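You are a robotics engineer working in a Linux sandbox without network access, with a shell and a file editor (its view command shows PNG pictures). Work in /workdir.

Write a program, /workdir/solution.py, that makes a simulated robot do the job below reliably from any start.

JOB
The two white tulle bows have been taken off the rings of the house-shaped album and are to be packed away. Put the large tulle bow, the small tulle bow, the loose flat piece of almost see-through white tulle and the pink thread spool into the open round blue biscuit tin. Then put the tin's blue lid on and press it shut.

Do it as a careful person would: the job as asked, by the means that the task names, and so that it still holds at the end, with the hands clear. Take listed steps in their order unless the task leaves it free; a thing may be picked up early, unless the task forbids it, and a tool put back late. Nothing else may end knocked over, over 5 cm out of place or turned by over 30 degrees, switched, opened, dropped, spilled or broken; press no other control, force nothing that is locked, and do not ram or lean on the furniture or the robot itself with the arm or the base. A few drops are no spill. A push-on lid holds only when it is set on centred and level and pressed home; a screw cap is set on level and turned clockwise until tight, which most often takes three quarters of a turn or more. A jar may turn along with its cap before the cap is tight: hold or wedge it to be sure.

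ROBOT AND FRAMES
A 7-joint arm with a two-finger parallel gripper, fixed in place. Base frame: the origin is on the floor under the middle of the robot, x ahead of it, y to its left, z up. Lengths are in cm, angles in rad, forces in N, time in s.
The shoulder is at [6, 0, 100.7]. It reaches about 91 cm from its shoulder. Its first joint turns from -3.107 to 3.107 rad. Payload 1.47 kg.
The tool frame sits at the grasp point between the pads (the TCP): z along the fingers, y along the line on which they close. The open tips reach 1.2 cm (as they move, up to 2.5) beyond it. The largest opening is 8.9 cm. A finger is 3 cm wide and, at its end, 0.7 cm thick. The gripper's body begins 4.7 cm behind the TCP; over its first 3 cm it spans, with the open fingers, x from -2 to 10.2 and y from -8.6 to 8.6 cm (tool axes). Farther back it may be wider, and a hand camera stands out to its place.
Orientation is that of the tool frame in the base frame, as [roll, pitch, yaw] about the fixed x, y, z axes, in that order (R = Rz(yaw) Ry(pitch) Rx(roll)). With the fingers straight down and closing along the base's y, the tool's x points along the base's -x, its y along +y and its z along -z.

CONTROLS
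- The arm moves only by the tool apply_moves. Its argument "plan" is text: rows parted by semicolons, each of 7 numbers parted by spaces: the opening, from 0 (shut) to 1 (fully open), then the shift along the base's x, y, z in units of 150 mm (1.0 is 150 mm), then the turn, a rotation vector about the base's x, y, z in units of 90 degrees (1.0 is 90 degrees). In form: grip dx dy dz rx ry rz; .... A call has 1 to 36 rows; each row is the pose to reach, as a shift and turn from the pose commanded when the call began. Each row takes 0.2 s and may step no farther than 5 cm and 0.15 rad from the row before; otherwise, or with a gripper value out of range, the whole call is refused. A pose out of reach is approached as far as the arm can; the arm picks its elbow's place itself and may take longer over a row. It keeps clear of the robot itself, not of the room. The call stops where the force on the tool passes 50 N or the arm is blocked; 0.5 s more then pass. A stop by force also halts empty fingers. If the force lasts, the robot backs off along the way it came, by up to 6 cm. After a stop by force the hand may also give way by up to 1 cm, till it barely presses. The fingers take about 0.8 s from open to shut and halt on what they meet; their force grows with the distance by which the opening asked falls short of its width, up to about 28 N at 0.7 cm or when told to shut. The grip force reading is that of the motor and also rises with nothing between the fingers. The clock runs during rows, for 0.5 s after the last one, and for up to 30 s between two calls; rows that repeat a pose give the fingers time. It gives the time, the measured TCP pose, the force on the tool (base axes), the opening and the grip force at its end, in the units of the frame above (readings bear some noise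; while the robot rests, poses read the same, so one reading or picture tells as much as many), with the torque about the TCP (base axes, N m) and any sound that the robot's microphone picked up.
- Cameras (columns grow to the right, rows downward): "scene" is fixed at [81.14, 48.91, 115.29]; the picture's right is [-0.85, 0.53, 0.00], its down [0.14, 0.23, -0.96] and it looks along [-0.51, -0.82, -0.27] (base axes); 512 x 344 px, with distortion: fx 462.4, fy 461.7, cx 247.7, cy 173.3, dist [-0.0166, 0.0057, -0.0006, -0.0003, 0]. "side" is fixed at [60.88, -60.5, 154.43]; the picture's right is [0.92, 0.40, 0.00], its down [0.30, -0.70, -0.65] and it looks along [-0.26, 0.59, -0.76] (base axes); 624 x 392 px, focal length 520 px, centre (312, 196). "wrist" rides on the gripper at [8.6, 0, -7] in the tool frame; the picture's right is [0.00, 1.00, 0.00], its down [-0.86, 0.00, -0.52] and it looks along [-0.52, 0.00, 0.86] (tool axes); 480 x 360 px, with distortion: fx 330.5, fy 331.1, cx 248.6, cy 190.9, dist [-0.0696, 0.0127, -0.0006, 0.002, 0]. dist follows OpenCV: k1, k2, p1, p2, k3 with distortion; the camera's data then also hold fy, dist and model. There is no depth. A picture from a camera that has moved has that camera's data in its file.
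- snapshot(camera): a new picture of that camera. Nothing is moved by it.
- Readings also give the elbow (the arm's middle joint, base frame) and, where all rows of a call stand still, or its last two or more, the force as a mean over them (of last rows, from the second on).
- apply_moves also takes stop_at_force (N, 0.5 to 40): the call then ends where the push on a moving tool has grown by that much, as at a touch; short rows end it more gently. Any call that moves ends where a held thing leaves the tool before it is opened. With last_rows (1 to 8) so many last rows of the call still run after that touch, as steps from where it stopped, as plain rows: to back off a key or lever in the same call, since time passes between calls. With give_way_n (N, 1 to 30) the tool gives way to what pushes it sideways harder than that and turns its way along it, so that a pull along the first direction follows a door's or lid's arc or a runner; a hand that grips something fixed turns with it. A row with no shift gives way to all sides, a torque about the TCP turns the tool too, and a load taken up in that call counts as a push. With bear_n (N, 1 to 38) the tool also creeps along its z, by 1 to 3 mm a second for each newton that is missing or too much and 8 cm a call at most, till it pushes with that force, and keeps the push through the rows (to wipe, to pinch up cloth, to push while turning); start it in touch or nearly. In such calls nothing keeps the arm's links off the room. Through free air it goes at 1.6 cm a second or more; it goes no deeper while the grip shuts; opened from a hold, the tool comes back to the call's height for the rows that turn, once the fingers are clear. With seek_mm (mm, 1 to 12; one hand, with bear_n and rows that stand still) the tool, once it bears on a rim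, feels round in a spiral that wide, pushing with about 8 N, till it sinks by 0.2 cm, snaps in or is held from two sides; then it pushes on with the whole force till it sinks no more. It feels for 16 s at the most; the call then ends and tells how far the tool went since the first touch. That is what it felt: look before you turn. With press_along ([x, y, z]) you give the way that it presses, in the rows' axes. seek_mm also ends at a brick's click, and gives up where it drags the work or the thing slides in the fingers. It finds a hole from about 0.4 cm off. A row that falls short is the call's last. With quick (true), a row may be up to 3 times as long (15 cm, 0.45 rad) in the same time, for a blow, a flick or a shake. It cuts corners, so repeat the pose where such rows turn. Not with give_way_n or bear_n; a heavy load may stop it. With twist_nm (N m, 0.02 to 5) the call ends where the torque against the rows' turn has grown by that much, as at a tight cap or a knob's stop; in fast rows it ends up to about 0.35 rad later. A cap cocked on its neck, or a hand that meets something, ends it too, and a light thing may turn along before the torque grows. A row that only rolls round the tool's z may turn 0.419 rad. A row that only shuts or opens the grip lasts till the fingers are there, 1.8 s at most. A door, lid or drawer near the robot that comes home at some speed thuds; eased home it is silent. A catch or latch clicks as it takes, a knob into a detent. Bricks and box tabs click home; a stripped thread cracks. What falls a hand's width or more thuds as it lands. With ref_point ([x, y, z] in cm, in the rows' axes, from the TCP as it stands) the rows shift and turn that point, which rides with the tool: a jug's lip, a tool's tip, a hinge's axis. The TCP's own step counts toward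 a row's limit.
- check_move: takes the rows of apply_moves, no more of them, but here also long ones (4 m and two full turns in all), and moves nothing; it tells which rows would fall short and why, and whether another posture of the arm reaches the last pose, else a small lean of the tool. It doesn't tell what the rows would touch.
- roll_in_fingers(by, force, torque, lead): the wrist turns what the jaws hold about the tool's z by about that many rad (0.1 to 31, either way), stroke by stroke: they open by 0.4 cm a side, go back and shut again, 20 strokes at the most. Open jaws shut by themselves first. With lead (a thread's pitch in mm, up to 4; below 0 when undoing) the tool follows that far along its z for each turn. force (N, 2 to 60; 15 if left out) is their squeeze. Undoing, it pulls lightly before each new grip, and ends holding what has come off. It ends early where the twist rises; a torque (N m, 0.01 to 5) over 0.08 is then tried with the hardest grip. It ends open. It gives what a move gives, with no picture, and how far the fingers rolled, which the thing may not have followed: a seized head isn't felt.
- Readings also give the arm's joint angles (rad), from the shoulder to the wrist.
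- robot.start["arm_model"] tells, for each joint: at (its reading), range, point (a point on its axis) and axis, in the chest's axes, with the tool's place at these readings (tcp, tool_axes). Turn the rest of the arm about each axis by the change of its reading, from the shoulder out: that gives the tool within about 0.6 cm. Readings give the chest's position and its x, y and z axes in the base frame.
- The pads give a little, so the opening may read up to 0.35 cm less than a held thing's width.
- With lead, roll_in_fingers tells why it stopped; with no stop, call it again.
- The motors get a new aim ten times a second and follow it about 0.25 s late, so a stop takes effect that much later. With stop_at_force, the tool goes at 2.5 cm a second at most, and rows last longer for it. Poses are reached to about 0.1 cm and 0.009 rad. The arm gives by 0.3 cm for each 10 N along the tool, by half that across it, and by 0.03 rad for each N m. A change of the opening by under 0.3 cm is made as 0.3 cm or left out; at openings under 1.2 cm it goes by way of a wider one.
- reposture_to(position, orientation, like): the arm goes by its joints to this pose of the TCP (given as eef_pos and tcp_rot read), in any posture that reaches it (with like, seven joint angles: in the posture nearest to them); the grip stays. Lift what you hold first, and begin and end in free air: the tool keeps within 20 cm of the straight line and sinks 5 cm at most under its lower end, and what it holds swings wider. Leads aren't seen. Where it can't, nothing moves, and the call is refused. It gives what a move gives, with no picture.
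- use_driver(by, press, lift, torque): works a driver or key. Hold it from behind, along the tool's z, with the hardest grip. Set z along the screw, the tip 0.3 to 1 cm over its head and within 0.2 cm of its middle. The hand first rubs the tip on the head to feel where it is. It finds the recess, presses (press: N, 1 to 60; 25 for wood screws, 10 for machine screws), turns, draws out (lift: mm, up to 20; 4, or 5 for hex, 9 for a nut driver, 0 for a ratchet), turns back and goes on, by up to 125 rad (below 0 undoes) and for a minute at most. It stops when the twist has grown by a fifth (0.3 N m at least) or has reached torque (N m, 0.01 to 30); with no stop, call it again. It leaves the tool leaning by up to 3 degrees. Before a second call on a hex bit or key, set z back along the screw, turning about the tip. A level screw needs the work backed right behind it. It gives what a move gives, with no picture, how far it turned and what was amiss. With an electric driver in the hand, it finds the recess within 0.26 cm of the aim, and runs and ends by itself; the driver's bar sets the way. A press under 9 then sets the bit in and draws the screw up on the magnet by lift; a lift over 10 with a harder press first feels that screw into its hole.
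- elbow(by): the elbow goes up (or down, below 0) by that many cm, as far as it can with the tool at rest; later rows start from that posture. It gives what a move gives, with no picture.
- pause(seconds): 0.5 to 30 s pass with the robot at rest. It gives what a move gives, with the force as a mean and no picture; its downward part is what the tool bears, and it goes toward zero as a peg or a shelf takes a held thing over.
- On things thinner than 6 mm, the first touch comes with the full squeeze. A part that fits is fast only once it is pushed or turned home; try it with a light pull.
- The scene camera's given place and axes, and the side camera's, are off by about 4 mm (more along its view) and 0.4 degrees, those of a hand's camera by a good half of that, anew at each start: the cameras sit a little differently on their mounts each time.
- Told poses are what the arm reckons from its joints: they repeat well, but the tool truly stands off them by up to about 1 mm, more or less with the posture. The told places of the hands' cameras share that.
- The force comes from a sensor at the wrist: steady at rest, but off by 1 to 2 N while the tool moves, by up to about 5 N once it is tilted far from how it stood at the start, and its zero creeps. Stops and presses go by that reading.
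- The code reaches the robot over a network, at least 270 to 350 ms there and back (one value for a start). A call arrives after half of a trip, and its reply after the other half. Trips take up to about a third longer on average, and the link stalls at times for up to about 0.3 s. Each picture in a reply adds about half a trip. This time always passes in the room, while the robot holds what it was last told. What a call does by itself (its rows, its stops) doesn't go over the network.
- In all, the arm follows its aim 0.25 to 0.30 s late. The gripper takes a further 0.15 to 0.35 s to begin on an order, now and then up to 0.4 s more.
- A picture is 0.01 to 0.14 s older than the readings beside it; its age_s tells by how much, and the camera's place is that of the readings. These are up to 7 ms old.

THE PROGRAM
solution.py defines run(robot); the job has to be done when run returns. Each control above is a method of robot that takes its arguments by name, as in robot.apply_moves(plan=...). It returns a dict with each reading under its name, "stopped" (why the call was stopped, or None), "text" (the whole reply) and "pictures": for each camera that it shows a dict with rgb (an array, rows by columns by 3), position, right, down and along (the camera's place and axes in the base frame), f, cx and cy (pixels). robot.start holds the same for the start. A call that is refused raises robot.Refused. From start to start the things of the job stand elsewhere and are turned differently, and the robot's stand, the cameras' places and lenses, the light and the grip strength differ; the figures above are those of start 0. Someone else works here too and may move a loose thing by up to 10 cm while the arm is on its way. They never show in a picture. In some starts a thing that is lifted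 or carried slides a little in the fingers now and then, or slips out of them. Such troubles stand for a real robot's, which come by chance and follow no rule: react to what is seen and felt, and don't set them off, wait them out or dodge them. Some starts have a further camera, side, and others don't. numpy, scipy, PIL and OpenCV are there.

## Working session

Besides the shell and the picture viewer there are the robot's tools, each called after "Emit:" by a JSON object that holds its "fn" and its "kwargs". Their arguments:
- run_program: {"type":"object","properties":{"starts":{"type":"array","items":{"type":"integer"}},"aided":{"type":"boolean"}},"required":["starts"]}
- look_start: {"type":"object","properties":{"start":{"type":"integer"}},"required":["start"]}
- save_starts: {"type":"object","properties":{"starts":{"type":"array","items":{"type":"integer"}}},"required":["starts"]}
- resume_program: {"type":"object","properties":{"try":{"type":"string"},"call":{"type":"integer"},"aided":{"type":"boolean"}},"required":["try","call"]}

Start 0 reads:
t: 0.0
eef_pos: [37.66, 10.66, 112.72]
tcp_rot: [-3.141, 0.0, 3.141]
wrist_force: [0.0, 0.0, 0.0]
moment: [0.0, 0.0, 0.0]
gripper_width: 8.88
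gripper_force: 0.0
joint angles: [1.187, -0.597, -0.578, 2.007, -0.312, 1.649, -2.475]
elbow: [3.91, -13.01, 127.39]
chest position: [0.01, 0.0, 100.7]
chest axes: [[1.0, 0.0002, 0.0], [-0.0002, 1.0, 0.0], [0.0, 0.0, 1.0]]
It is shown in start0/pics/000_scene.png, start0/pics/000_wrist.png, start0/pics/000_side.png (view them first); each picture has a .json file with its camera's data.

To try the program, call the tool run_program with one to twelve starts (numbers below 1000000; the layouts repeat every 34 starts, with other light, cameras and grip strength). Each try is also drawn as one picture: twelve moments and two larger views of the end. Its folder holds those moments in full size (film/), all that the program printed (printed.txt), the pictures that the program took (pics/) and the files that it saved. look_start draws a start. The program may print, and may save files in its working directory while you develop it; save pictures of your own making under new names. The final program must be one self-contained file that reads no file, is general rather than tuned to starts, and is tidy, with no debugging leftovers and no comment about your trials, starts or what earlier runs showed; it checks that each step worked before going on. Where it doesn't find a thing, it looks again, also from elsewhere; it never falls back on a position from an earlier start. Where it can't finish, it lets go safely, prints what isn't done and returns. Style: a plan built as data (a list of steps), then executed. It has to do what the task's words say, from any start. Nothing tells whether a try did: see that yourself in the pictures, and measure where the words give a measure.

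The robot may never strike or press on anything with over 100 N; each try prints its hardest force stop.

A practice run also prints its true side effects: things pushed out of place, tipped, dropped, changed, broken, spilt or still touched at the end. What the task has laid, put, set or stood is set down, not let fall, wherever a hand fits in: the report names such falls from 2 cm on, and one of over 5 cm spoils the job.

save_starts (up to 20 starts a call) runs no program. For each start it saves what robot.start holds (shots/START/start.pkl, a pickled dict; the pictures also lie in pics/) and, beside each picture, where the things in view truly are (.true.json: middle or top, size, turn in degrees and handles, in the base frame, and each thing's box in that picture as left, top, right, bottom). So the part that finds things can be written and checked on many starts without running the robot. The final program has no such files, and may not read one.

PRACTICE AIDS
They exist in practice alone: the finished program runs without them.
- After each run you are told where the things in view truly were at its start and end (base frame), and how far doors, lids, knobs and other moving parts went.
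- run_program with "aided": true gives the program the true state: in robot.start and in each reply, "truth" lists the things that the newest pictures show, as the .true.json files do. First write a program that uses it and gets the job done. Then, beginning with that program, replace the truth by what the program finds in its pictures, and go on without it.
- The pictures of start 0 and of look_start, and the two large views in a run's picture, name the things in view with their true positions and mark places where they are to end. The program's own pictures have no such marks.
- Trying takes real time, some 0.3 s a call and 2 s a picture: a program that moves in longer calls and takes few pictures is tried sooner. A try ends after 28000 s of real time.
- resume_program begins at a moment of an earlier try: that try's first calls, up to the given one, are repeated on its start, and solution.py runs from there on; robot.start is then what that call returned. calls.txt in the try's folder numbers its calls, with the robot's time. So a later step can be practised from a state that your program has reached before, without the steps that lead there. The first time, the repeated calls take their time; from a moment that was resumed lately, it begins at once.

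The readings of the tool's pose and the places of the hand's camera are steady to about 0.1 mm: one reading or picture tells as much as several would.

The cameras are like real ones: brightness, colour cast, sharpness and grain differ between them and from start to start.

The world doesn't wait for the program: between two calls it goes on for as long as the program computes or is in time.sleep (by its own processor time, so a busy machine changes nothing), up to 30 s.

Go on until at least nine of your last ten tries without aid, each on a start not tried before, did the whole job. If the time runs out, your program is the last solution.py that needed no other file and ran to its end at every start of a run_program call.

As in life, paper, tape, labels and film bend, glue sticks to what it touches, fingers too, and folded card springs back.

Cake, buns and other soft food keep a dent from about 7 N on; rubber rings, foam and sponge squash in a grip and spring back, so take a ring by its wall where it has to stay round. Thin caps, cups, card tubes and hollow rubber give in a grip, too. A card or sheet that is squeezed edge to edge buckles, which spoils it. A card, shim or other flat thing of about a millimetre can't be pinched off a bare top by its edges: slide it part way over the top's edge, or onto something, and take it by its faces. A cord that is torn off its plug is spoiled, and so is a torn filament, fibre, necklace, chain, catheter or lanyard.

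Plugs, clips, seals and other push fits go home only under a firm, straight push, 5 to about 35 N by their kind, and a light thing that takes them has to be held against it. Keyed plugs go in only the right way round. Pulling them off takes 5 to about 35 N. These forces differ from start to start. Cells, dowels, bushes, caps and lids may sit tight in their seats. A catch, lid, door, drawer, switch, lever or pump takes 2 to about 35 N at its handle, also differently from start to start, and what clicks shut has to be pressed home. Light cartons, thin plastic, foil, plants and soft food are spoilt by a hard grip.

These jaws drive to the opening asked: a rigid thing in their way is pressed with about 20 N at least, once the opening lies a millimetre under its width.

```bash
cd /workdir; ls -laR . | head -50; cat start0/pics/*.json; nproc; free -g; python3 -V; pip list 2>/dev/null
```

```text
.:
total 16
drwxr-xr-x  4 agent agent 4096 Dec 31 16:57 .
drwxr-xr-x 22 root  root  4096 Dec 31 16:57 ..
drwxr-xr-x  2 agent agent 4096 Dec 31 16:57 pics
drwxr-xr-x  3 agent agent 4096 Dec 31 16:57 start0

./pics:
total 8
drwxr-xr-x 2 agent agent 4096 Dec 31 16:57 .
drwxr-xr-x 4 agent agent 4096 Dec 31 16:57 ..

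./start0:
total 12
drwxr-xr-x 3 agent agent 4096 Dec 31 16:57 .
drwxr-xr-x 4 agent agent 4096 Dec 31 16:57 ..
drwxr-xr-x 2 agent agent 4096 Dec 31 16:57 pics

./start0/pics:
total 940
drwxr-xr-x 2 agent agent   4096 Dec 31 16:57 .
drwxr-xr-x 3 agent agent   4096 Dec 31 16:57 ..
-rw-r--r-- 1 agent agent    273 Jan  1  1970 000_scene.json
-rw-r--r-- 1 agent agent 277070 Jan  1  1970 000_scene.png
-rw-r--r-- 1 agent agent    195 Jan  1  1970 000_side.json
-rw-r--r-- 1 agent agent 388020 Jan  1  1970 000_side.png
-rw-r--r-- 1 agent agent    268 Jan  1  1970 000_wrist.json
-rw-r--r-- 1 agent agent 272008 Jan  1  1970 000_wrist.png
{"position": [81.14, 48.91, 115.29], "right": [-0.8502, 0.5265, 0.0], "down": [0.1421, 0.2295, -0.9629], "along": [-0.5069, -0.8186, -0.27], "f": 462.4, "cx": 247.7, "cy": 173.3, "fy": 461.7, "dist": [-0.0166, 0.0057, -0.0006, -0.0003, 0], "model": "radial", "age_s": 0.11}{"position": [60.88, -60.5, 154.43], "right": [0.9167, 0.3995, 0.0], "down": [0.3048, -0.6993, -0.6466], "along": [-0.2583, 0.5927, -0.7629], "f": 520.5, "cx": 312.0, "cy": 196.0, "age_s": 0.109}{"position": [29.1, 10.59, 119.73], "right": [0.0015, 1.0, 0.0008], "down": [0.8558, -0.0017, 0.5173], "along": [0.5173, -0.0, -0.8558], "f": 330.5, "cx": 248.6, "cy": 190.9, "fy": 331.1, "dist": [-0.0696, 0.0127, -0.0006, 0.002, 0], "model": "radial", "age_s": 0.106}2
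               total        used        free      shared  buff/cache   available
Mem:               3           0           3           0           0           3
Swap:              0           0           0
Python 3.13.15
```

View /workdir/start0/pics/000_scene.png

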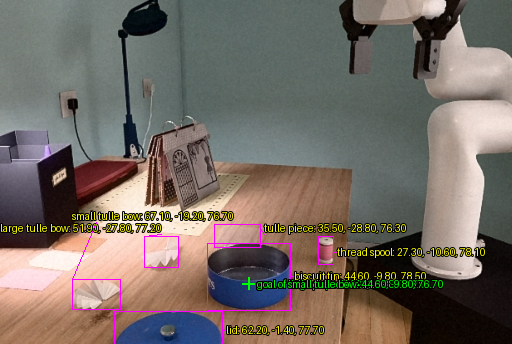

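View /workdir/start0/pics/000_wrist.png

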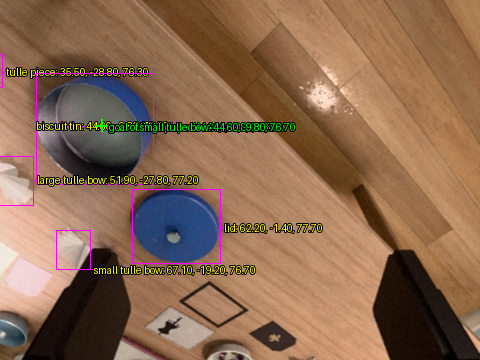

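View /workdir/start0/pics/000_side.png

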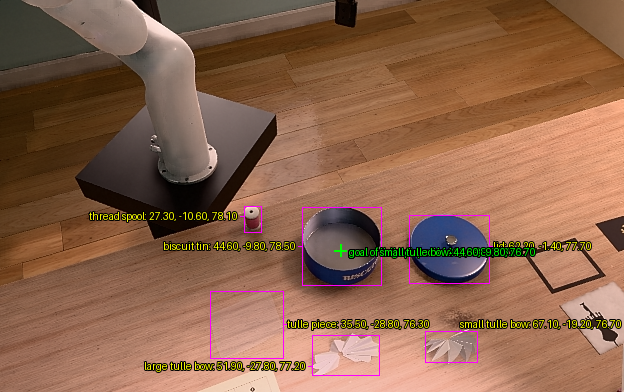

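Emit:
{"fn": "save_starts", "kwargs": {"starts": [0,1,2,3,4,5,6,7,8,9,10,11,12,13,14,15,16,17,18,19]}}

```text
shots/0: start.pkl, pics/000_scene.true.json, pics/000_wrist.true.json, pics/000_side.true.json
shots/1: start.pkl, pics/000_scene.true.json, pics/000_wrist.true.json, pics/000_side.true.json
shots/2: start.pkl, pics/000_scene.true.json, pics/000_wrist.true.json, pics/000_side.true.json
shots/3: start.pkl, pics/000_scene.true.json, pics/000_wrist.true.json, pics/000_side.true.json
shots/4: start.pkl, pics/000_scene.true.json, pics/000_wrist.true.json, pics/000_side.true.json
shots/5: start.pkl, pics/000_scene.true.json, pics/000_wrist.true.json, pics/000_side.true.json
shots/6: start.pkl, pics/000_scene.true.json, pics/000_wrist.true.json, pics/000_side.true.json
shots/7: start.pkl, pics/000_scene.true.json, pics/000_wrist.true.json, pics/000_side.true.json
shots/8: start.pkl, pics/000_scene.true.json, pics/000_wrist.true.json, pics/000_side.true.json
shots/9: start.pkl, pics/000_scene.true.json, pics/000_wrist.true.json, pics/000_side.true.json
shots/10: start.pkl, pics/000_scene.true.json, pics/000_wrist.true.json, pics/000_side.true.json
shots/11: start.pkl, pics/000_scene.true.json, pics/000_wrist.true.json, pics/000_side.true.json
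shots/12: start.pkl, pics/000_scene.true.json, pics/000_wrist.true.json, pics/000_side.true.json
shots/13: start.pkl, pics/000_scene.true.json, pics/000_wrist.true.json, pics/000_side.true.json
shots/14: start.pkl, pics/000_scene.true.json, pics/000_wrist.true.json, pics/000_side.true.json
shots/15: start.pkl, pics/000_scene.true.json, pics/000_wrist.true.json, pics/000_side.true.json
shots/16: start.pkl, pics/000_scene.true.json, pics/000_wrist.true.json, pics/000_side.true.json
shots/17: start.pkl, pics/000_scene.true.json, pics/000_wrist.true.json, pics/000_side.true.json
shots/18: start.pkl, pics/000_scene.true.json, pics/000_wrist.true.json, pics/000_side.true.json
shots/19: start.pkl, pics/000_scene.true.json, pics/000_wrist.true.json, pics/000_side.true.json
```

```bash
cd /workdir; ls shots shots/0 shots/0/pics; cat shots/0/pics/*.true.json; python3 -c "
import pickle
d=pickle.load(open('shots/0/start.pkl','rb'))
for k,v in d.items():
    if k!='pictures': print(k,':',v)
for k,v in d['pictures'].items(): print(k,{a:(b if a!='rgb' else b.shape) for a,b in v.items()})
import cv2,scipy,numpy,PIL; print(cv2.__version__,scipy.__version__,numpy.__version__,PIL.__version__)
"
```

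```text
shots:
0
1
10
11
12
13
14
15
16
17
18
19
2
3
4
5
6
7
8
9

shots/0:
pics
start.pkl

shots/0/pics:
000_scene.json
000_scene.png
000_scene.true.json
000_side.json
000_side.png
000_side.true.json
000_wrist.json
000_wrist.png
000_wrist.true.json
{"time_s": 0.0, "things": [{"name": "tulle piece", "centre": [35.5, -28.8, 76.3], "corners": [[34.8, -35.7, 76.0], [41.8, -27.5, 76.0], [36.0, -21.6, 76.0], [29.0, -29.9, 76.0]], "top_z": 76.6, "own_corners": [[36.0, -21.6, 76.0], [29.0, -29.9, 76.0], [34.8, -35.7, 76.0], [41.8, -27.5, 76.0]], "lies_open": 1.0, "box": [214, 224, 260, 247]}, {"name": "biscuit tin", "centre": [44.6, -9.8, 78.5], "size": [13.6, 13.6, 5.0], "yaw": 61.0, "tilt": 0, "foot_top_z": [76.0, 81.0], "box": [207, 243, 290, 310]}, {"name": "thread spool", "centre": [27.3, -10.6, 78.1], "size": [2.8, 2.8, 4.3], "yaw": -47.0, "tilt": 0, "foot_top_z": [76.0, 80.3], "box": [318, 236, 333, 264]}, {"name": "large tulle bow", "centre": [51.9, -27.8, 77.2], "corners": [[57.1, -26.4, 78.1], [55.6, -23.8, 76.2], [48.4, -30.4, 78.6], [49.2, -33.0, 77.7]], "top_z": 78.6, "own_corners": [[49.2, -33.0, 77.7], [50.9, -25.6, 76.4], [56.3, -27.3, 77.3], [56.8, -24.7, 78.1]], "lies_open": 0.49, "box": [144, 236, 178, 267]}, {"name": "small tulle bow", "centre": [67.1, -19.2, 76.7], "corners": [[70.9, -19.3, 76.0], [68.6, -15.9, 76.4], [62.9, -20.4, 76.0], [65.0, -23.0, 76.0]], "top_z": 79.2, "own_corners": [[69.8, -19.2, 79.1], [68.5, -20.8, 78.8], [66.5, -22.0, 78.4], [70.2, -17.9, 78.7]], "lies_open": 0.35, "box": [72, 279, 120, 309]}, {"name": "lid", "centre": [62.2, -1.4, 77.7], "size": [14.2, 14.2, 3.4], "yaw": -135.0, "tilt": 0, "foot_top_z": [76.0, 79.4], "handles": [[62.2, -1.4, 78.9]], "box": [114, 311, 222, 353]}]}{"time_s": 0.0, "things": [{"name": "tulle piece",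 "centre": [35.5, -28.8, 76.3], "corners": [[34.8, -35.7, 76.0], [41.8, -27.5, 76.0], [36.0, -21.6, 76.0], [29.0, -29.9, 76.0]], "top_z": 76.6, "own_corners": [[36.0, -21.6, 76.0], [29.0, -29.9, 76.0], [34.8, -35.7, 76.0], [41.8, -27.5, 76.0]], "lies_open": 1.0, "box": [210, 291, 283, 358]}, {"name": "biscuit tin", "centre": [44.6, -9.8, 78.5], "size": [13.6, 13.6, 5.0], "yaw": 61.0, "tilt": 0, "foot_top_z": [76.0, 81.0], "box": [302, 207, 381, 285]}, {"name": "thread spool", "centre": [27.3, -10.6, 78.1], "size": [2.8, 2.8, 4.3], "yaw": -47.0, "tilt": 0, "foot_top_z": [76.0, 80.3], "box": [244, 206, 261, 232]}, {"name": "large tulle bow", "centre": [51.9, -27.8, 77.2], "corners": [[57.1, -26.4, 78.1], [55.6, -23.8, 76.2], [48.4, -30.4, 78.6], [49.2, -33.0, 77.7]], "top_z": 78.6, "own_corners": [[49.2, -33.0, 77.7], [50.9, -25.6, 76.4], [56.3, -27.3, 77.3], [56.8, -24.7, 78.1]], "lies_open": 0.49, "box": [312, 335, 379, 375]}, {"name": "small tulle bow", "centre": [67.1, -19.2, 76.7], "corners": [[70.9, -19.3, 76.0], [68.6, -15.9, 76.4], [62.9, -20.4, 76.0], [65.0, -23.0, 76.0]], "top_z": 79.2, "own_corners": [[69.8, -19.2, 79.1], [68.5, -20.8, 78.8], [66.5, -22.0, 78.4], [70.2, -17.9, 78.7]], "lies_open": 0.35, "box": [425, 331, 477, 362]}, {"name": "lid", "centre": [62.2, -1.4, 77.7], "size": [14.2, 14.2, 3.4], "yaw": -135.0, "tilt": 0, "foot_top_z": [76.0, 79.4], "handles": [[62.2, -1.4, 78.9]], "box": [409, 215, 489, 283]}]}{"time_s": 0.0, "things": [{"name": "tulle piece", "centre": [35.5, -28.8, 76.3], "corners": [[34.8, -35.7, 76.0], [41.8, -27.5, 76.0], [36.0, -21.6, 76.0], [29.0, -29.9, 76.0]], "top_z": 76.6, "own_corners": [[36.0, -21.6, 76.0], [29.0, -29.9, 76.0], [34.8, -35.7, 76.0], [41.8, -27.5, 76.0]], "lies_open": 1.0, "box": [-11, 54, 2, 87]}, {"name": "biscuit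 tin", "centre": [44.6, -9.8, 78.5], "size": [13.6, 13.6, 5.0], "yaw": 61.0, "tilt": 0, "foot_top_z": [76.0, 81.0], "box": [36, 73, 153, 184]}, {"name": "thread spool", "centre": [27.3, -10.6, 78.1], "size": [2.8, 2.8, 4.3], "yaw": -47.0, "tilt": 0, "foot_top_z": [76.0, 80.3]}, {"name": "large tulle bow", "centre": [51.9, -27.8, 77.2], "corners": [[57.1, -26.4, 78.1], [55.6, -23.8, 76.2], [48.4, -30.4, 78.6], [49.2, -33.0, 77.7]], "top_z": 78.6, "own_corners": [[49.2, -33.0, 77.7], [50.9, -25.6, 76.4], [56.3, -27.3, 77.3], [56.8, -24.7, 78.1]], "lies_open": 0.49, "box": [-12, 156, 33, 205]}, {"name": "small tulle bow", "centre": [67.1, -19.2, 76.7], "corners": [[70.9, -19.3, 76.0], [68.6, -15.9, 76.4], [62.9, -20.4, 76.0], [65.0, -23.0, 76.0]], "top_z": 79.2, "own_corners": [[69.8, -19.2, 79.1], [68.5, -20.8, 78.8], [66.5, -22.0, 78.4], [70.2, -17.9, 78.7]], "lies_open": 0.35, "box": [56, 230, 90, 269]}, {"name": "lid", "centre": [62.2, -1.4, 77.7], "size": [14.2, 14.2, 3.4], "yaw": -135.0, "tilt": 0, "foot_top_z": [76.0, 79.4], "handles": [[62.2, -1.4, 78.9]], "box": [132, 189, 220, 263]}]}stopped : None
text : t: 0.0
eef_pos: [37.66, 10.66, 112.72]
tcp_rot: [-3.141, 0.0, 3.141]
wrist_force: [0.0, 0.0, 0.0]
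moment: [0.0, 0.0, 0.0]
gripper_width: 8.88
gripper_force: 0.0
joint angles: [1.187, -0.597, -0.578, 2.007, -0.312, 1.649, -2.475]
elbow: [3.91, -13.01, 127.39]
chest position: [0.01, 0.0, 100.7]
chest axes: [[1.0, 0.0002, 0.0], [-0.0002, 1.0, 0.0], [0.0, 0.0, 1.0]]
t : 0.0
eef_pos : [37.66, 10.66, 112.72]
tcp_rot : [-3.141, 0.0, 3.141]
wrist_force : [0.0, 0.0, 0.0]
moment : [0.0, 0.0, 0.0]
gripper_width : 8.88
gripper_force : 0.0
joint angles : [1.187, -0.597, -0.578, 2.007, -0.312, 1.649, -2.475]
elbow : [3.91, -13.01, 127.39]
chest position : [0.01, 0.0, 100.7]
chest axes : [[1.0, 0.0002, 0.0], [-0.0002, 1.0, 0.0], [0.0, 0.0, 1.0]]
arm_model : {'at': [1.18682, -0.59638, -0.57788, 2.00678, -0.31311, 1.64864, -2.47418], 'range': [[-3.05433, 3.05433], [-2.02458, 2.05949], [-3.05433, 3.05433], [-0.05236, 3.15905], [-3.05433, 3.05433], [-1.65806, 3.10669], [-3.05433, 3.05433]], 'point': [[6.0, 0.0, 0.0], [6.0, 0.0, 0.0], [-0.16, -15.26, 24.24], [3.86, -12.96, 26.71], [31.72, 5.94, 36.7], [31.72, 5.94, 36.7], [37.68, 10.64, 27.0]], 'axis': [[0.0, 0.0, 1.0], [-0.9272, 0.3745, 0.0], [-0.2103, -0.5207, 0.8274], [-0.6073, 0.7328, 0.3068], [0.7833, 0.6169, 0.0771], [-0.6187, 0.7856, -0.0003], [-0.0004, -0.0007, -1.0]], 'slides': [False, False, False, False, False, False, False], 'tcp': [37.68, 10.63, 12.02], 'tool_axes': [[-1.0, 0.0003, 0.0004], [0.0003, 1.0, -0.0007], [-0.0004, -0.0007, -1.0]]}
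scene {'position': array([ 81.14,  48.91, 115.29]), 'right': array([-0.8502,  0.5265,  0.    ]), 'down': array([ 0.1421,  0.2295, -0.9629]), 'along': array([-0.5069, -0.8186, -0.27  ]), 'f': 462.4, 'cx': 247.7, 'cy': 173.3, 'fy': 461.7, 'dist': array([-0.0166,  0.0057, -0.0006, -0.0003,  0.    ]), 'model': 'radial', 'age_s': 0.11, 'rgb': (344, 512, 3)}
wrist {'position': array([ 29.1 ,  10.59, 119.73]), 'right': array([1.5e-03, 1.0e+00, 8.0e-04]), 'down': array([ 0.8558, -0.0017,  0.5173]), 'along': array([ 0.5173, -0.    , -0.8558]), 'f': 330.5, 'cx': 248.6, 'cy': 190.9, 'fy': 331.1, 'dist': array([-0.0696,  0.0127, -0.0006,  0.002 ,  0.    ]), 'model': 'radial', 'age_s': 0.106, 'rgb': (360, 480, 3)}
side {'position': array([ 60.88, -60.5 , 154.43]), 'right': array([0.9167, 0.3995, 0.    ]), 'down': array([ 0.3048, -0.6993, -0.6466]), 'along': array([-0.2583,  0.5927, -0.7629]), 'f': 520.5, 'cx': 312.0, 'cy': 196.0, 'age_s': 0.109, 'rgb': (392, 624, 3)}
4.12.0 1.16.1 2.3.5 12.3.0
```

Emit:
{"fn": "save_starts", "kwargs": {"starts": [20,21,22,23,24,25,26,27,28,29,30,31,32,33]}}

```text
shots/20: start.pkl, pics/000_scene.true.json, pics/000_wrist.true.json, pics/000_side.true.json
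shots/21: start.pkl, pics/000_scene.true.json, pics/000_wrist.true.json, pics/000_side.true.json
shots/22: start.pkl, pics/000_scene.true.json, pics/000_wrist.true.json, pics/000_side.true.json
shots/23: start.pkl, pics/000_scene.true.json, pics/000_wrist.true.json, pics/000_side.true.json
shots/24: start.pkl, pics/000_scene.true.json, pics/000_wrist.true.json, pics/000_side.true.json
shots/25: start.pkl, pics/000_scene.true.json, pics/000_wrist.true.json, pics/000_side.true.json
shots/26: start.pkl, pics/000_scene.true.json, pics/000_wrist.true.json, pics/000_side.true.json
shots/27: start.pkl, pics/000_scene.true.json, pics/000_wrist.true.json, pics/000_side.true.json
shots/28: start.pkl, pics/000_scene.true.json, pics/000_wrist.true.json, pics/000_side.true.json
shots/29: start.pkl, pics/000_scene.true.json, pics/000_wrist.true.json, pics/000_side.true.json
shots/30: start.pkl, pics/000_scene.true.json, pics/000_wrist.true.json, pics/000_side.true.json
shots/31: start.pkl, pics/000_scene.true.json, pics/000_wrist.true.json, pics/000_side.true.json
shots/32: start.pkl, pics/000_scene.true.json, pics/000_wrist.true.json, pics/000_side.true.json
shots/33: start.pkl, pics/000_scene.true.json, pics/000_wrist.true.json, pics/000_side.true.json
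```

```bash
cd /workdir; mkdir -p dev; cat > dev/summ.py <<'E'
import pickle,json,glob,numpy as np
for s in range(34):
    d=pickle.load(open(f'shots/{s}/start.pkl','rb'))
    th={}
    for f in glob.glob(f'shots/{s}/pics/*.true.json'):
        for t in json.load(open(f))['things']: th[t['name']]=t
    print(s,d['eef_pos'],d['tcp_rot'],list(d['pictures']),d['chest position'],d['pictures']['scene']['position'],d['pictures'].get('side',{}).get('position'))
    for n,t in sorted(th.items()):
        if 'size' in t: print('    ',n,t['centre'],t['size'],t['foot_top_z'],t['tilt'],t.get('handles',''))
        else:
            c=np.array(t['corners']);print('    ',n,t['centre'],np.round([np.linalg.norm(c[i,:2]-c[(i+1)%4,:2]) for i in range(4)],1),t['top_z'],t['lies_open'])
E
python3 dev/summ.py
```

```text
0 [37.66, 10.66, 112.72] [-3.141, 0.0, 3.141] ['scene', 'wrist', 'side'] [0.01, 0.0, 100.7] [ 81.14  48.91 115.29] [ 60.88 -60.5  154.43]
     biscuit tin [44.6, -9.8, 78.5] [13.6, 13.6, 5.0] [76.0, 81.0] 0 
     large tulle bow [51.9, -27.8, 77.2] [ 3.   9.8  2.7 10.3] 78.6 0.49
     lid [62.2, -1.4, 77.7] [14.2, 14.2, 3.4] [76.0, 79.4] 0 [[62.2, -1.4, 78.9]]
     small tulle bow [67.1, -19.2, 76.7] [4.1 7.3 3.3 7. ] 79.2 0.35
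     thread spool [27.3, -10.6, 78.1] [2.8, 2.8, 4.3] [76.0, 80.3] 0 
     tulle piece [35.5, -28.8, 76.3] [10.8  8.3 10.9  8.2] 76.6 1.0
1 [38.65, 36.85, 108.04] [3.14, 0.002, -3.141] ['scene', 'wrist', 'side'] [-0.01, -0.01, 100.69] [ -4.44  85.11 109.26] [ 92.63  18.43 145.62]
     biscuit tin [25.4, 13.7, 78.5] [13.6, 13.6, 5.0] [76.0, 81.0] 0 
     large tulle bow [51.4, 12.0, 77.2] [ 3.1  9.8  2.7 10.3] 78.6 0.49
     lid [40.0, 38.0, 77.7] [14.2, 14.2, 3.4] [76.0, 79.4] 0 [[40.0, 38.0, 78.9]]
     small tulle bow [56.0, 28.8, 76.7] [4.1 7.3 3.3 6.9] 79.2 0.35
     thread spool [23.3, 32.3, 78.1] [2.8, 2.8, 4.3] [76.0, 80.3] 0 
     tulle piece [40.4, -0.3, 76.3] [10.7  8.2 10.7  8.2] 76.6 1.0
     window backing [61.2, 55.5, 76.1] [11.8, 9.4, 0.2] [76.0, 76.2] 0 
     window frame [50.4, 55.5, 76.1] [11.0, 8.6, 0.2] [76.0, 76.2] 0 
2 [43.73, 29.81, 103.24] [-3.141, 0.0, -3.142] ['scene', 'wrist', 'side'] [-0.0, 0.01, 100.71] [-14.35  74.23 116.99] [ 80.97 -16.69 153.63]
     biscuit tin [37.9, 14.2, 78.5] [13.6, 13.6, 5.0] [76.0, 81.0] 0 
     card tag [71.2, 10.5, 76.1] [6.6, 9.5, 0.1] [76.0, 76.1] 0 Traceback (most recent call last):
  File "/workdir/dev/summ.py", line 11, in <module>
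    c=np.array(t['corners']);print('    ',n,t['centre'],np.round([np.linalg.norm(c[i,:2]-c[(i+1)%4,:2]) for i in range(4)],1),t['top_z'],t['lies_open'])
               ~^^^^^^^^^^^
KeyError: 'corners'
```

```bash
cd /workdir; cat > dev/summ.py <<'E'
import pickle,json,glob,numpy as np
names=['biscuit tin','lid','thread spool','large tulle bow','small tulle bow','tulle piece']
others={}
for s in range(34):
    d=pickle.load(open(f'shots/{s}/start.pkl','rb'))
    th={}
    for f in glob.glob(f'shots/{s}/pics/*.true.json'):
        for t in json.load(open(f))['things']: th[t['name']]=t
    print(s,d['eef_pos'],len(d['pictures']),' | '.join(f"{n.split()[0]} {th[n]['centre'] if n in th else None}" for n in names))
    for n,t in th.items():
        if n not in names: others.setdefault(n,t)
        elif 'size' in t: others.setdefault(n+str(t['size'])+str(t['foot_top_z']),'')
        else: others.setdefault(n+str(t['top_z'])+' '+str(t['lies_open']),'')
for k,v in others.items(): print(k,v)
E
python3 dev/summ.py
cat > dev/mont.py <<'E'
import cv2,numpy as np,sys
def mont(files,out,cols,scale=1.0,labels=None):
    ims=[cv2.imread(f) if isinstance(f,str) else f for f in files]
    ims=[cv2.resize(i,None,fx=scale,fy=scale,interpolation=cv2.INTER_AREA if scale<1 else cv2.INTER_CUBIC) if scale!=1 else i.copy() for i in ims]
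    h=max(i.shape[0] for i in ims);w=max(i.shape[1] for i in ims)
    rows=(len(ims)+cols-1)//cols
    M=np.zeros((rows*h,cols*w,3),np.uint8)
    for k,i in enumerate(ims):
        if i.ndim==2: i=cv2.cvtColor(i,cv2.COLOR_GRAY2BGR)
        if labels: cv2.putText(i,str(labels[k]),(4,14),0,0.5,(0,255,255),1)
        M[k//cols*h:k//cols*h+i.shape[0],k%cols*w:k%cols*w+i.shape[1]]=i
    cv2.imwrite(out,M)
if __name__=='__main__':
    mont(sys.argv[4:],sys.argv[1],int(sys.argv[2]),float(sys.argv[3]),[f.split('/')[-1][:-4] for f in sys.argv[4:]])
E
cd dev; python3 -c "
from mont import *
for cam in ['scene','side','wrist']:
  for k in range(3):
    ss=list(range(k*12,min(34,k*12+12)))
    mont([f'../shots/{s}/pics/000_{cam}.png' for s in ss],f'm_{cam}{k}.png',3,1.0,ss)
"
```

```text
0 [37.66, 10.66, 112.72] 3 biscuit [44.6, -9.8, 78.5] | lid [62.2, -1.4, 77.7] | thread [27.3, -10.6, 78.1] | large [51.9, -27.8, 77.2] | small [67.1, -19.2, 76.7] | tulle [35.5, -28.8, 76.3]
1 [38.65, 36.85, 108.04] 3 biscuit [25.4, 13.7, 78.5] | lid [40.0, 38.0, 77.7] | thread [23.3, 32.3, 78.1] | large [51.4, 12.0, 77.2] | small [56.0, 28.8, 76.7] | tulle [40.4, -0.3, 76.3]
2 [43.73, 29.81, 103.24] 3 biscuit [37.9, 14.2, 78.5] | lid [40.0, 38.0, 77.7] | thread [19.6, 40.3, 78.1] | large [51.4, 12.0, 77.2] | small [56.0, 28.8, 76.7] | tulle [40.4, -0.3, 76.3]
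3 [41.56, 14.73, 105.13] 3 biscuit [31.7, 18.4, 78.5] | lid [45.0, 38.0, 77.7] | thread [30.7, 38.7, 78.1] | large [56.4, 12.0, 77.2] | small [61.0, 28.8, 76.7] | tulle [45.4, -0.3, 76.3]
4 [24.31, 42.39, 105.45] 3 biscuit [26.9, 9.6, 78.5] | lid [40.0, 33.0, 77.7] | thread [35.0, 45.2, 78.1] | large [51.4, 7.0, 77.2] | small [56.0, 23.8, 76.7] | tulle [40.4, -5.3, 76.3]
5 [38.47, -10.82, 110.59] 3 biscuit [30.4, 14.2, 78.5] | lid None | thread [30.1, 34.3, 78.1] | large [56.4, 12.0, 77.2] | small [61.0, 28.8, 76.7] | tulle [45.4, -0.3, 76.3]
6 [36.09, -7.77, 109.33] 3 biscuit [25.4, 16.3, 78.5] | lid None | thread [24.7, 50.3, 78.1] | large [51.4, 12.0, 77.2] | small [56.0, 28.8, 76.7] | tulle [40.4, -0.3, 76.3]
7 [38.31, 8.09, 108.83] 3 biscuit [37.7, 19.1, 78.5] | lid None | thread [29.7, 44.0, 78.1] | large [56.4, 17.0, 77.2] | small [61.0, 33.8, 76.7] | tulle [45.4, 4.7, 76.3]
8 [36.61, 38.77, 112.82] 3 biscuit [33.7, 18.9, 78.5] | lid [40.0, 38.0, 77.7] | thread [33.1, 6.3, 78.1] | large [51.4, 12.0, 77.2] | small [56.0, 28.9, 76.7] | tulle [40.4, -0.3, 76.3]
9 [38.29, -8.26, 105.66] 3 biscuit [29.1, 10.2, 78.5] | lid None | thread [21.6, 28.8, 78.1] | large [51.4, 7.0, 77.2] | small [56.0, 23.8, 76.7] | tulle [40.4, -5.3, 76.3]
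10 [47.25, -0.22, 104.64] 3 biscuit [42.5, 16.6, 78.5] | lid None | thread [21.9, 30.5, 78.1] | large [51.4, 12.0, 77.2] | small [56.0, 28.8, 76.7] | tulle [40.4, -0.3, 76.3]
11 [41.5, 1.1, 105.28] 3 biscuit [24.8, 23.7, 78.5] | lid None | thread [28.6, 50.3, 78.1] | large [51.4, 17.0, 77.2] | small [56.0, 33.8, 76.7] | tulle [40.4, 4.7, 76.3]
12 [35.79, 39.64, 110.37] 3 biscuit [42.0, 17.8, 78.5] | lid [40.0, 38.0, 77.7] | thread [24.3, 11.4, 78.1] | large [51.4, 12.0, 77.2] | small [56.0, 28.8, 76.7] | tulle [40.4, -0.3, 76.3]
13 [37.63, -10.8, 108.58] 3 biscuit [33.6, 16.2, 78.5] | lid None | thread [32.2, 50.2, 78.1] | large [56.4, 12.0, 77.2] | small [61.0, 28.9, 76.7] | tulle [45.4, -0.3, 76.3]
14 [45.8, 8.82, 108.23] 3 biscuit [35.8, 15.9, 78.5] | lid [45.0, 38.0, 77.7] | thread [26.1, 31.1, 78.1] | large [56.4, 12.0, 77.2] | small [61.0, 28.8, 76.7] | tulle [45.4, -0.3, 76.3]
15 [8.61, 38.63, 105.38] 3 biscuit [35.2, 27.2, 78.5] | lid None | thread [29.5, 38.3, 78.1] | large [56.4, 17.0, 77.2] | small [61.0, 33.8, 76.7] | tulle [45.4, 4.7, 76.3]
16 [39.14, -1.46, 111.44] 3 biscuit [25.9, 16.0, 78.5] | lid None | thread [27.8, 40.0, 78.1] | large [51.4, 7.0, 77.2] | small [56.0, 23.9, 76.7] | tulle [40.4, -5.3, 76.3]
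17 [39.25, 30.12, 111.84] 3 biscuit [29.4, 10.5, 78.5] | lid [40.0, 33.0, 77.7] | thread [19.9, 42.1, 78.1] | large [51.4, 7.0, 77.2] | small [56.0, 23.8, 76.7] | tulle [40.4, -5.3, 76.3]
18 [37.04, 2.25, 109.99] 3 biscuit [38.5, 20.3, 78.5] | lid None | thread [21.7, 37.6, 78.1] | large [51.3, 17.0, 77.2] | small [56.0, 33.8, 76.7] | tulle [40.4, 4.7, 76.3]
19 [17.4, 47.27, 107.46] 3 biscuit [24.6, 18.8, 78.5] | lid [40.0, 38.0, 77.7] | thread [41.4, 49.1, 78.1] | large [51.4, 12.0, 77.2] | small [56.0, 28.8, 76.7] | tulle [40.4, -0.3, 76.3]
20 [26.16, 35.35, 109.72] 3 biscuit [37.3, 14.6, 78.5] | lid [40.0, 38.0, 77.7] | thread [37.3, 51.3, 78.1] | large [51.4, 12.0, 77.2] | small [56.0, 28.8, 76.7] | tulle [40.4, -0.3, 76.3]
21 [38.08, -0.55, 107.92] 3 biscuit [40.7, 16.6, 78.5] | lid None | thread [27.1, 11.1, 78.1] | large [51.4, 12.0, 77.2] | small [56.0, 28.8, 76.7] | tulle [40.4, -0.3, 76.3]
22 [45.11, 19.28, 104.04] 3 biscuit [46.5, 14.3, 78.5] | lid [45.0, 38.0, 77.7] | thread [30.5, 41.4, 78.1] | large [56.3, 12.0, 77.2] | small [61.0, 28.8, 76.7] | tulle [45.4, -0.3, 76.3]
23 [24.35, 44.57, 112.22] 3 biscuit [31.9, 22.2, 78.5] | lid [40.0, 43.0, 77.7] | thread [43.0, 22.8, 78.1] | large [51.4, 17.0, 77.2] | small [56.0, 33.8, 76.7] | tulle [40.4, 4.7, 76.3]
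24 [23.01, 44.09, 109.11] 3 biscuit [41.5, 19.8, 78.5] | lid [40.0, 38.0, 77.7] | thread [28.5, 18.2, 78.1] | large [51.4, 12.0, 77.2] | small [56.0, 28.8, 76.7] | tulle [40.4, -0.3, 76.3]
25 [39.52, 30.62, 107.75] 3 biscuit [27.0, 16.9, 78.5] | lid [40.0, 38.0, 77.7] | thread [26.8, 36.7, 78.1] | large [51.4, 12.0, 77.2] | small [56.0, 28.8, 76.7] | tulle [40.4, -0.3, 76.3]
26 [43.59, 25.21, 102.62] 3 biscuit [25.2, 6.9, 78.5] | lid [40.0, 38.0, 77.7] | thread [31.7, 51.1, 78.1] | large [51.4, 12.0, 77.2] | small [56.0, 28.8, 76.7] | tulle [40.4, -0.3, 76.3]
27 [20.55, 49.02, 108.9] 3 biscuit [41.3, 13.5, 78.5] | lid [40.0, 38.0, 77.7] | thread [20.5, 26.4, 78.1] | large [51.3, 12.0, 77.2] | small [56.0, 28.8, 76.7] | tulle [40.4, -0.3, 76.3]
28 [35.69, 39.71, 109.3] 3 biscuit [41.6, 22.8, 78.5] | lid [40.0, 43.0, 77.7] | thread [31.5, 11.4, 78.1] | large [51.4, 17.0, 77.2] | small [56.0, 33.8, 76.7] | tulle [40.4, 4.7, 76.3]
29 [45.15, 10.26, 104.36] 3 biscuit [30.5, 9.3, 78.5] | lid [45.0, 33.0, 77.7] | thread [29.7, 35.3, 78.1] | large [56.4, 7.0, 77.2] | small [61.0, 23.8, 76.7] | tulle [45.4, -5.3, 76.3]
30 [38.38, 7.75, 105.39] 3 biscuit [41.1, 19.8, 78.5] | lid None | thread [28.6, 37.5, 78.1] | large [56.4, 17.0, 77.2] | small [61.0, 33.8, 76.7] | tulle [45.4, 4.7, 76.3]
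31 [34.19, 23.98, 111.94] 3 biscuit [35.3, 15.7, 78.5] | lid [40.0, 33.0, 77.7] | thread [27.7, 2.1, 78.1] | large [51.4, 7.0, 77.2] | small [56.0, 23.8, 76.7] | tulle [40.4, -5.3, 76.3]
32 [43.02, 15.36, 104.05] 3 biscuit [44.1, 10.6, 78.5] | lid [45.0, 33.0, 77.7] | thread [26.8, 23.7, 78.1] | large [56.3, 7.0, 77.2] | small [61.0, 23.8, 76.7] | tulle [45.4, -5.3, 76.3]
33 [38.83, 4.3, 107.96] 3 biscuit [38.8, 8.2, 78.5] | lid [40.0, 33.0, 77.7] | thread [26.5, 3.1, 78.1] | large [51.4, 7.0, 77.2] | small [56.0, 23.8, 76.7] | tulle [40.4, -5.3, 76.3]
tulle piece76.6 1.0 
biscuit tin[13.6, 13.6, 5.0][76.0, 81.0] 
thread spool[2.8, 2.8, 4.3][76.0, 80.3] 
large tulle bow78.6 0.49 
small tulle bow79.2 0.35 
lid[14.2, 14.2, 3.4][76.0, 79.4] 
window frame {'name': 'window frame', 'centre': [50.4, 55.5, 76.1], 'size': [11.0, 8.6, 0.2], 'yaw': -93.0, 'tilt': 0, 'foot_top_z': [76.0, 76.2], 'box': [-18, 315, 49, 352]}
window backing {'name': 'window backing', 'centre': [61.2, 55.5, 76.1], 'size': [11.8, 9.4, 0.2], 'yaw': -88.0, 'tilt': 0, 'foot_top_z': [76.0, 76.2], 'box': [-18, 303, 5, 322]}
card tag {'name': 'card tag', 'centre': [71.2, 10.5, 76.1], 'size': [6.6, 9.5, 0.1], 'yaw': -87.0, 'tilt': 0, 'foot_top_z': [76.0, 76.1], 'box': [133, 171, 172, 185]}
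desk lamp head {'name': 'desk lamp head', 'centre': [82.8, 20.7, 114.1], 'moves': 'turns', 'axis': [0.53, -0.75, 0.4], 'pivot': [83.0, 21.9, 116.1], 'now': 0.0, 'shut_open': [0.0, 50.0], 'box': [32, -3, 104, 71]}
large tulle bow knot {'name': 'large tulle bow knot', 'centre': [65.3, -18.0, 95.4], 'moves': 'turns', 'axis': [0.18, 0.98, 0.0], 'pivot': [68.3, -12.3, 94.7], 'now': 0.0, 'shut_open': [0.0, 188.0]}
album cover {'name': 'album cover', 'centre': [62.9, -22.0, 86.0], 'handles': [[59.9, -31.4, 81.0]], 'moves': 'turns', 'axis': [0.18, 0.98, 0.0], 'pivot': [68.3, -12.3, 94.7], 'now': 24.8, 'shut_open': [0.0, 255.0], 'box': [176, 116, 239, 197]}
striped album page {'name': 'striped album page', 'centre': [66.0, -22.0, 84.7], 'handles': [[64.3, -31.9, 81.4]], 'moves': 'turns', 'axis': [0.18, 0.98, 0.0], 'pivot': [68.3, -12.3, 94.7], 'now': 9.2, 'shut_open': [0.0, 255.0], 'box': [171, 127, 189, 192]}
flowered album page {'name': 'flowered album page', 'centre': [66.5, -22.5, 85.0], 'handles': [[64.9, -32.0, 81.4]], 'moves': 'turns', 'axis': [0.18, 0.98, 0.0], 'pivot': [68.3, -12.3, 94.7], 'now': 9.6, 'shut_open': [0.0, 255.0], 'box': [169, 127, 175, 192]}
dotted album page {'name': 'dotted album page', 'centre': [68.3, -22.7, 85.0], 'handles': [[67.1, -32.4, 81.1]], 'moves': 'turns', 'axis': [0.18, 0.98, 0.0], 'pivot': [68.3, -12.3, 94.7], 'now': 2.8, 'shut_open': [0.0, 255.0], 'box': [166, 125, 177, 191]}
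mini album {'name': 'mini album', 'centre': [68.1, -22.8, 86.6], 'size': [22.7, 9.3, 20.9], 'yaw': -90.0, 'tilt': 0, 'foot_top_z': [76.1, 97.0], 'box': [161, 109, 217, 190]}
small tulle bow knot {'name': 'small tulle bow knot', 'centre': [63.8, -21.6, 95.4], 'moves': 'turns', 'axis': [0.18, 0.98, 0.0], 'pivot': [68.3, -7.3, 94.7], 'now': 0.0, 'shut_open': [0.0, 188.0], 'box': [398, 304, 416, 320]}
striped photo flap {'name': 'striped photo flap', 'centre': [62.6, -32.0, 82.6], 'handles': [[63.2, -32.1, 77.8]], 'moves': 'turns', 'axis': [0.18, 0.98, 0.0], 'pivot': [62.0, -31.9, 87.7], 'now': 0.0, 'shut_open': [0.0, 165.0], 'box': [32, 159, 35, 209]}
glue bottle {'name': 'glue bottle', 'centre': [81.7, 2.7, 85.5], 'size': [6.6, 4.2, 17.5], 'yaw': -77.0, 'tilt': 0, 'foot_top_z': [76.8, 94.3], 'box': [34, 131, 46, 146]}
desk caddy {'name': 'desk caddy', 'centre': [83.2, 7.4, 86.5], 'size': [17.0, 12.5, 21.0], 'yaw': -77.0, 'tilt': 0, 'foot_top_z': [76.0, 97.0], 'box': [-18, 113, 75, 241]}
pink photo flap {'name': 'pink photo flap', 'centre': [65.6, -26.6, 82.9], 'handles': [[65.6, -26.6, 78.1]], 'moves': 'turns', 'axis': [0.18, 0.98, 0.0], 'pivot': [65.6, -26.6, 88.1], 'now': -0.0, 'shut_open': [0.0, 165.0]}
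large tulle bow78.6 0.51 
```

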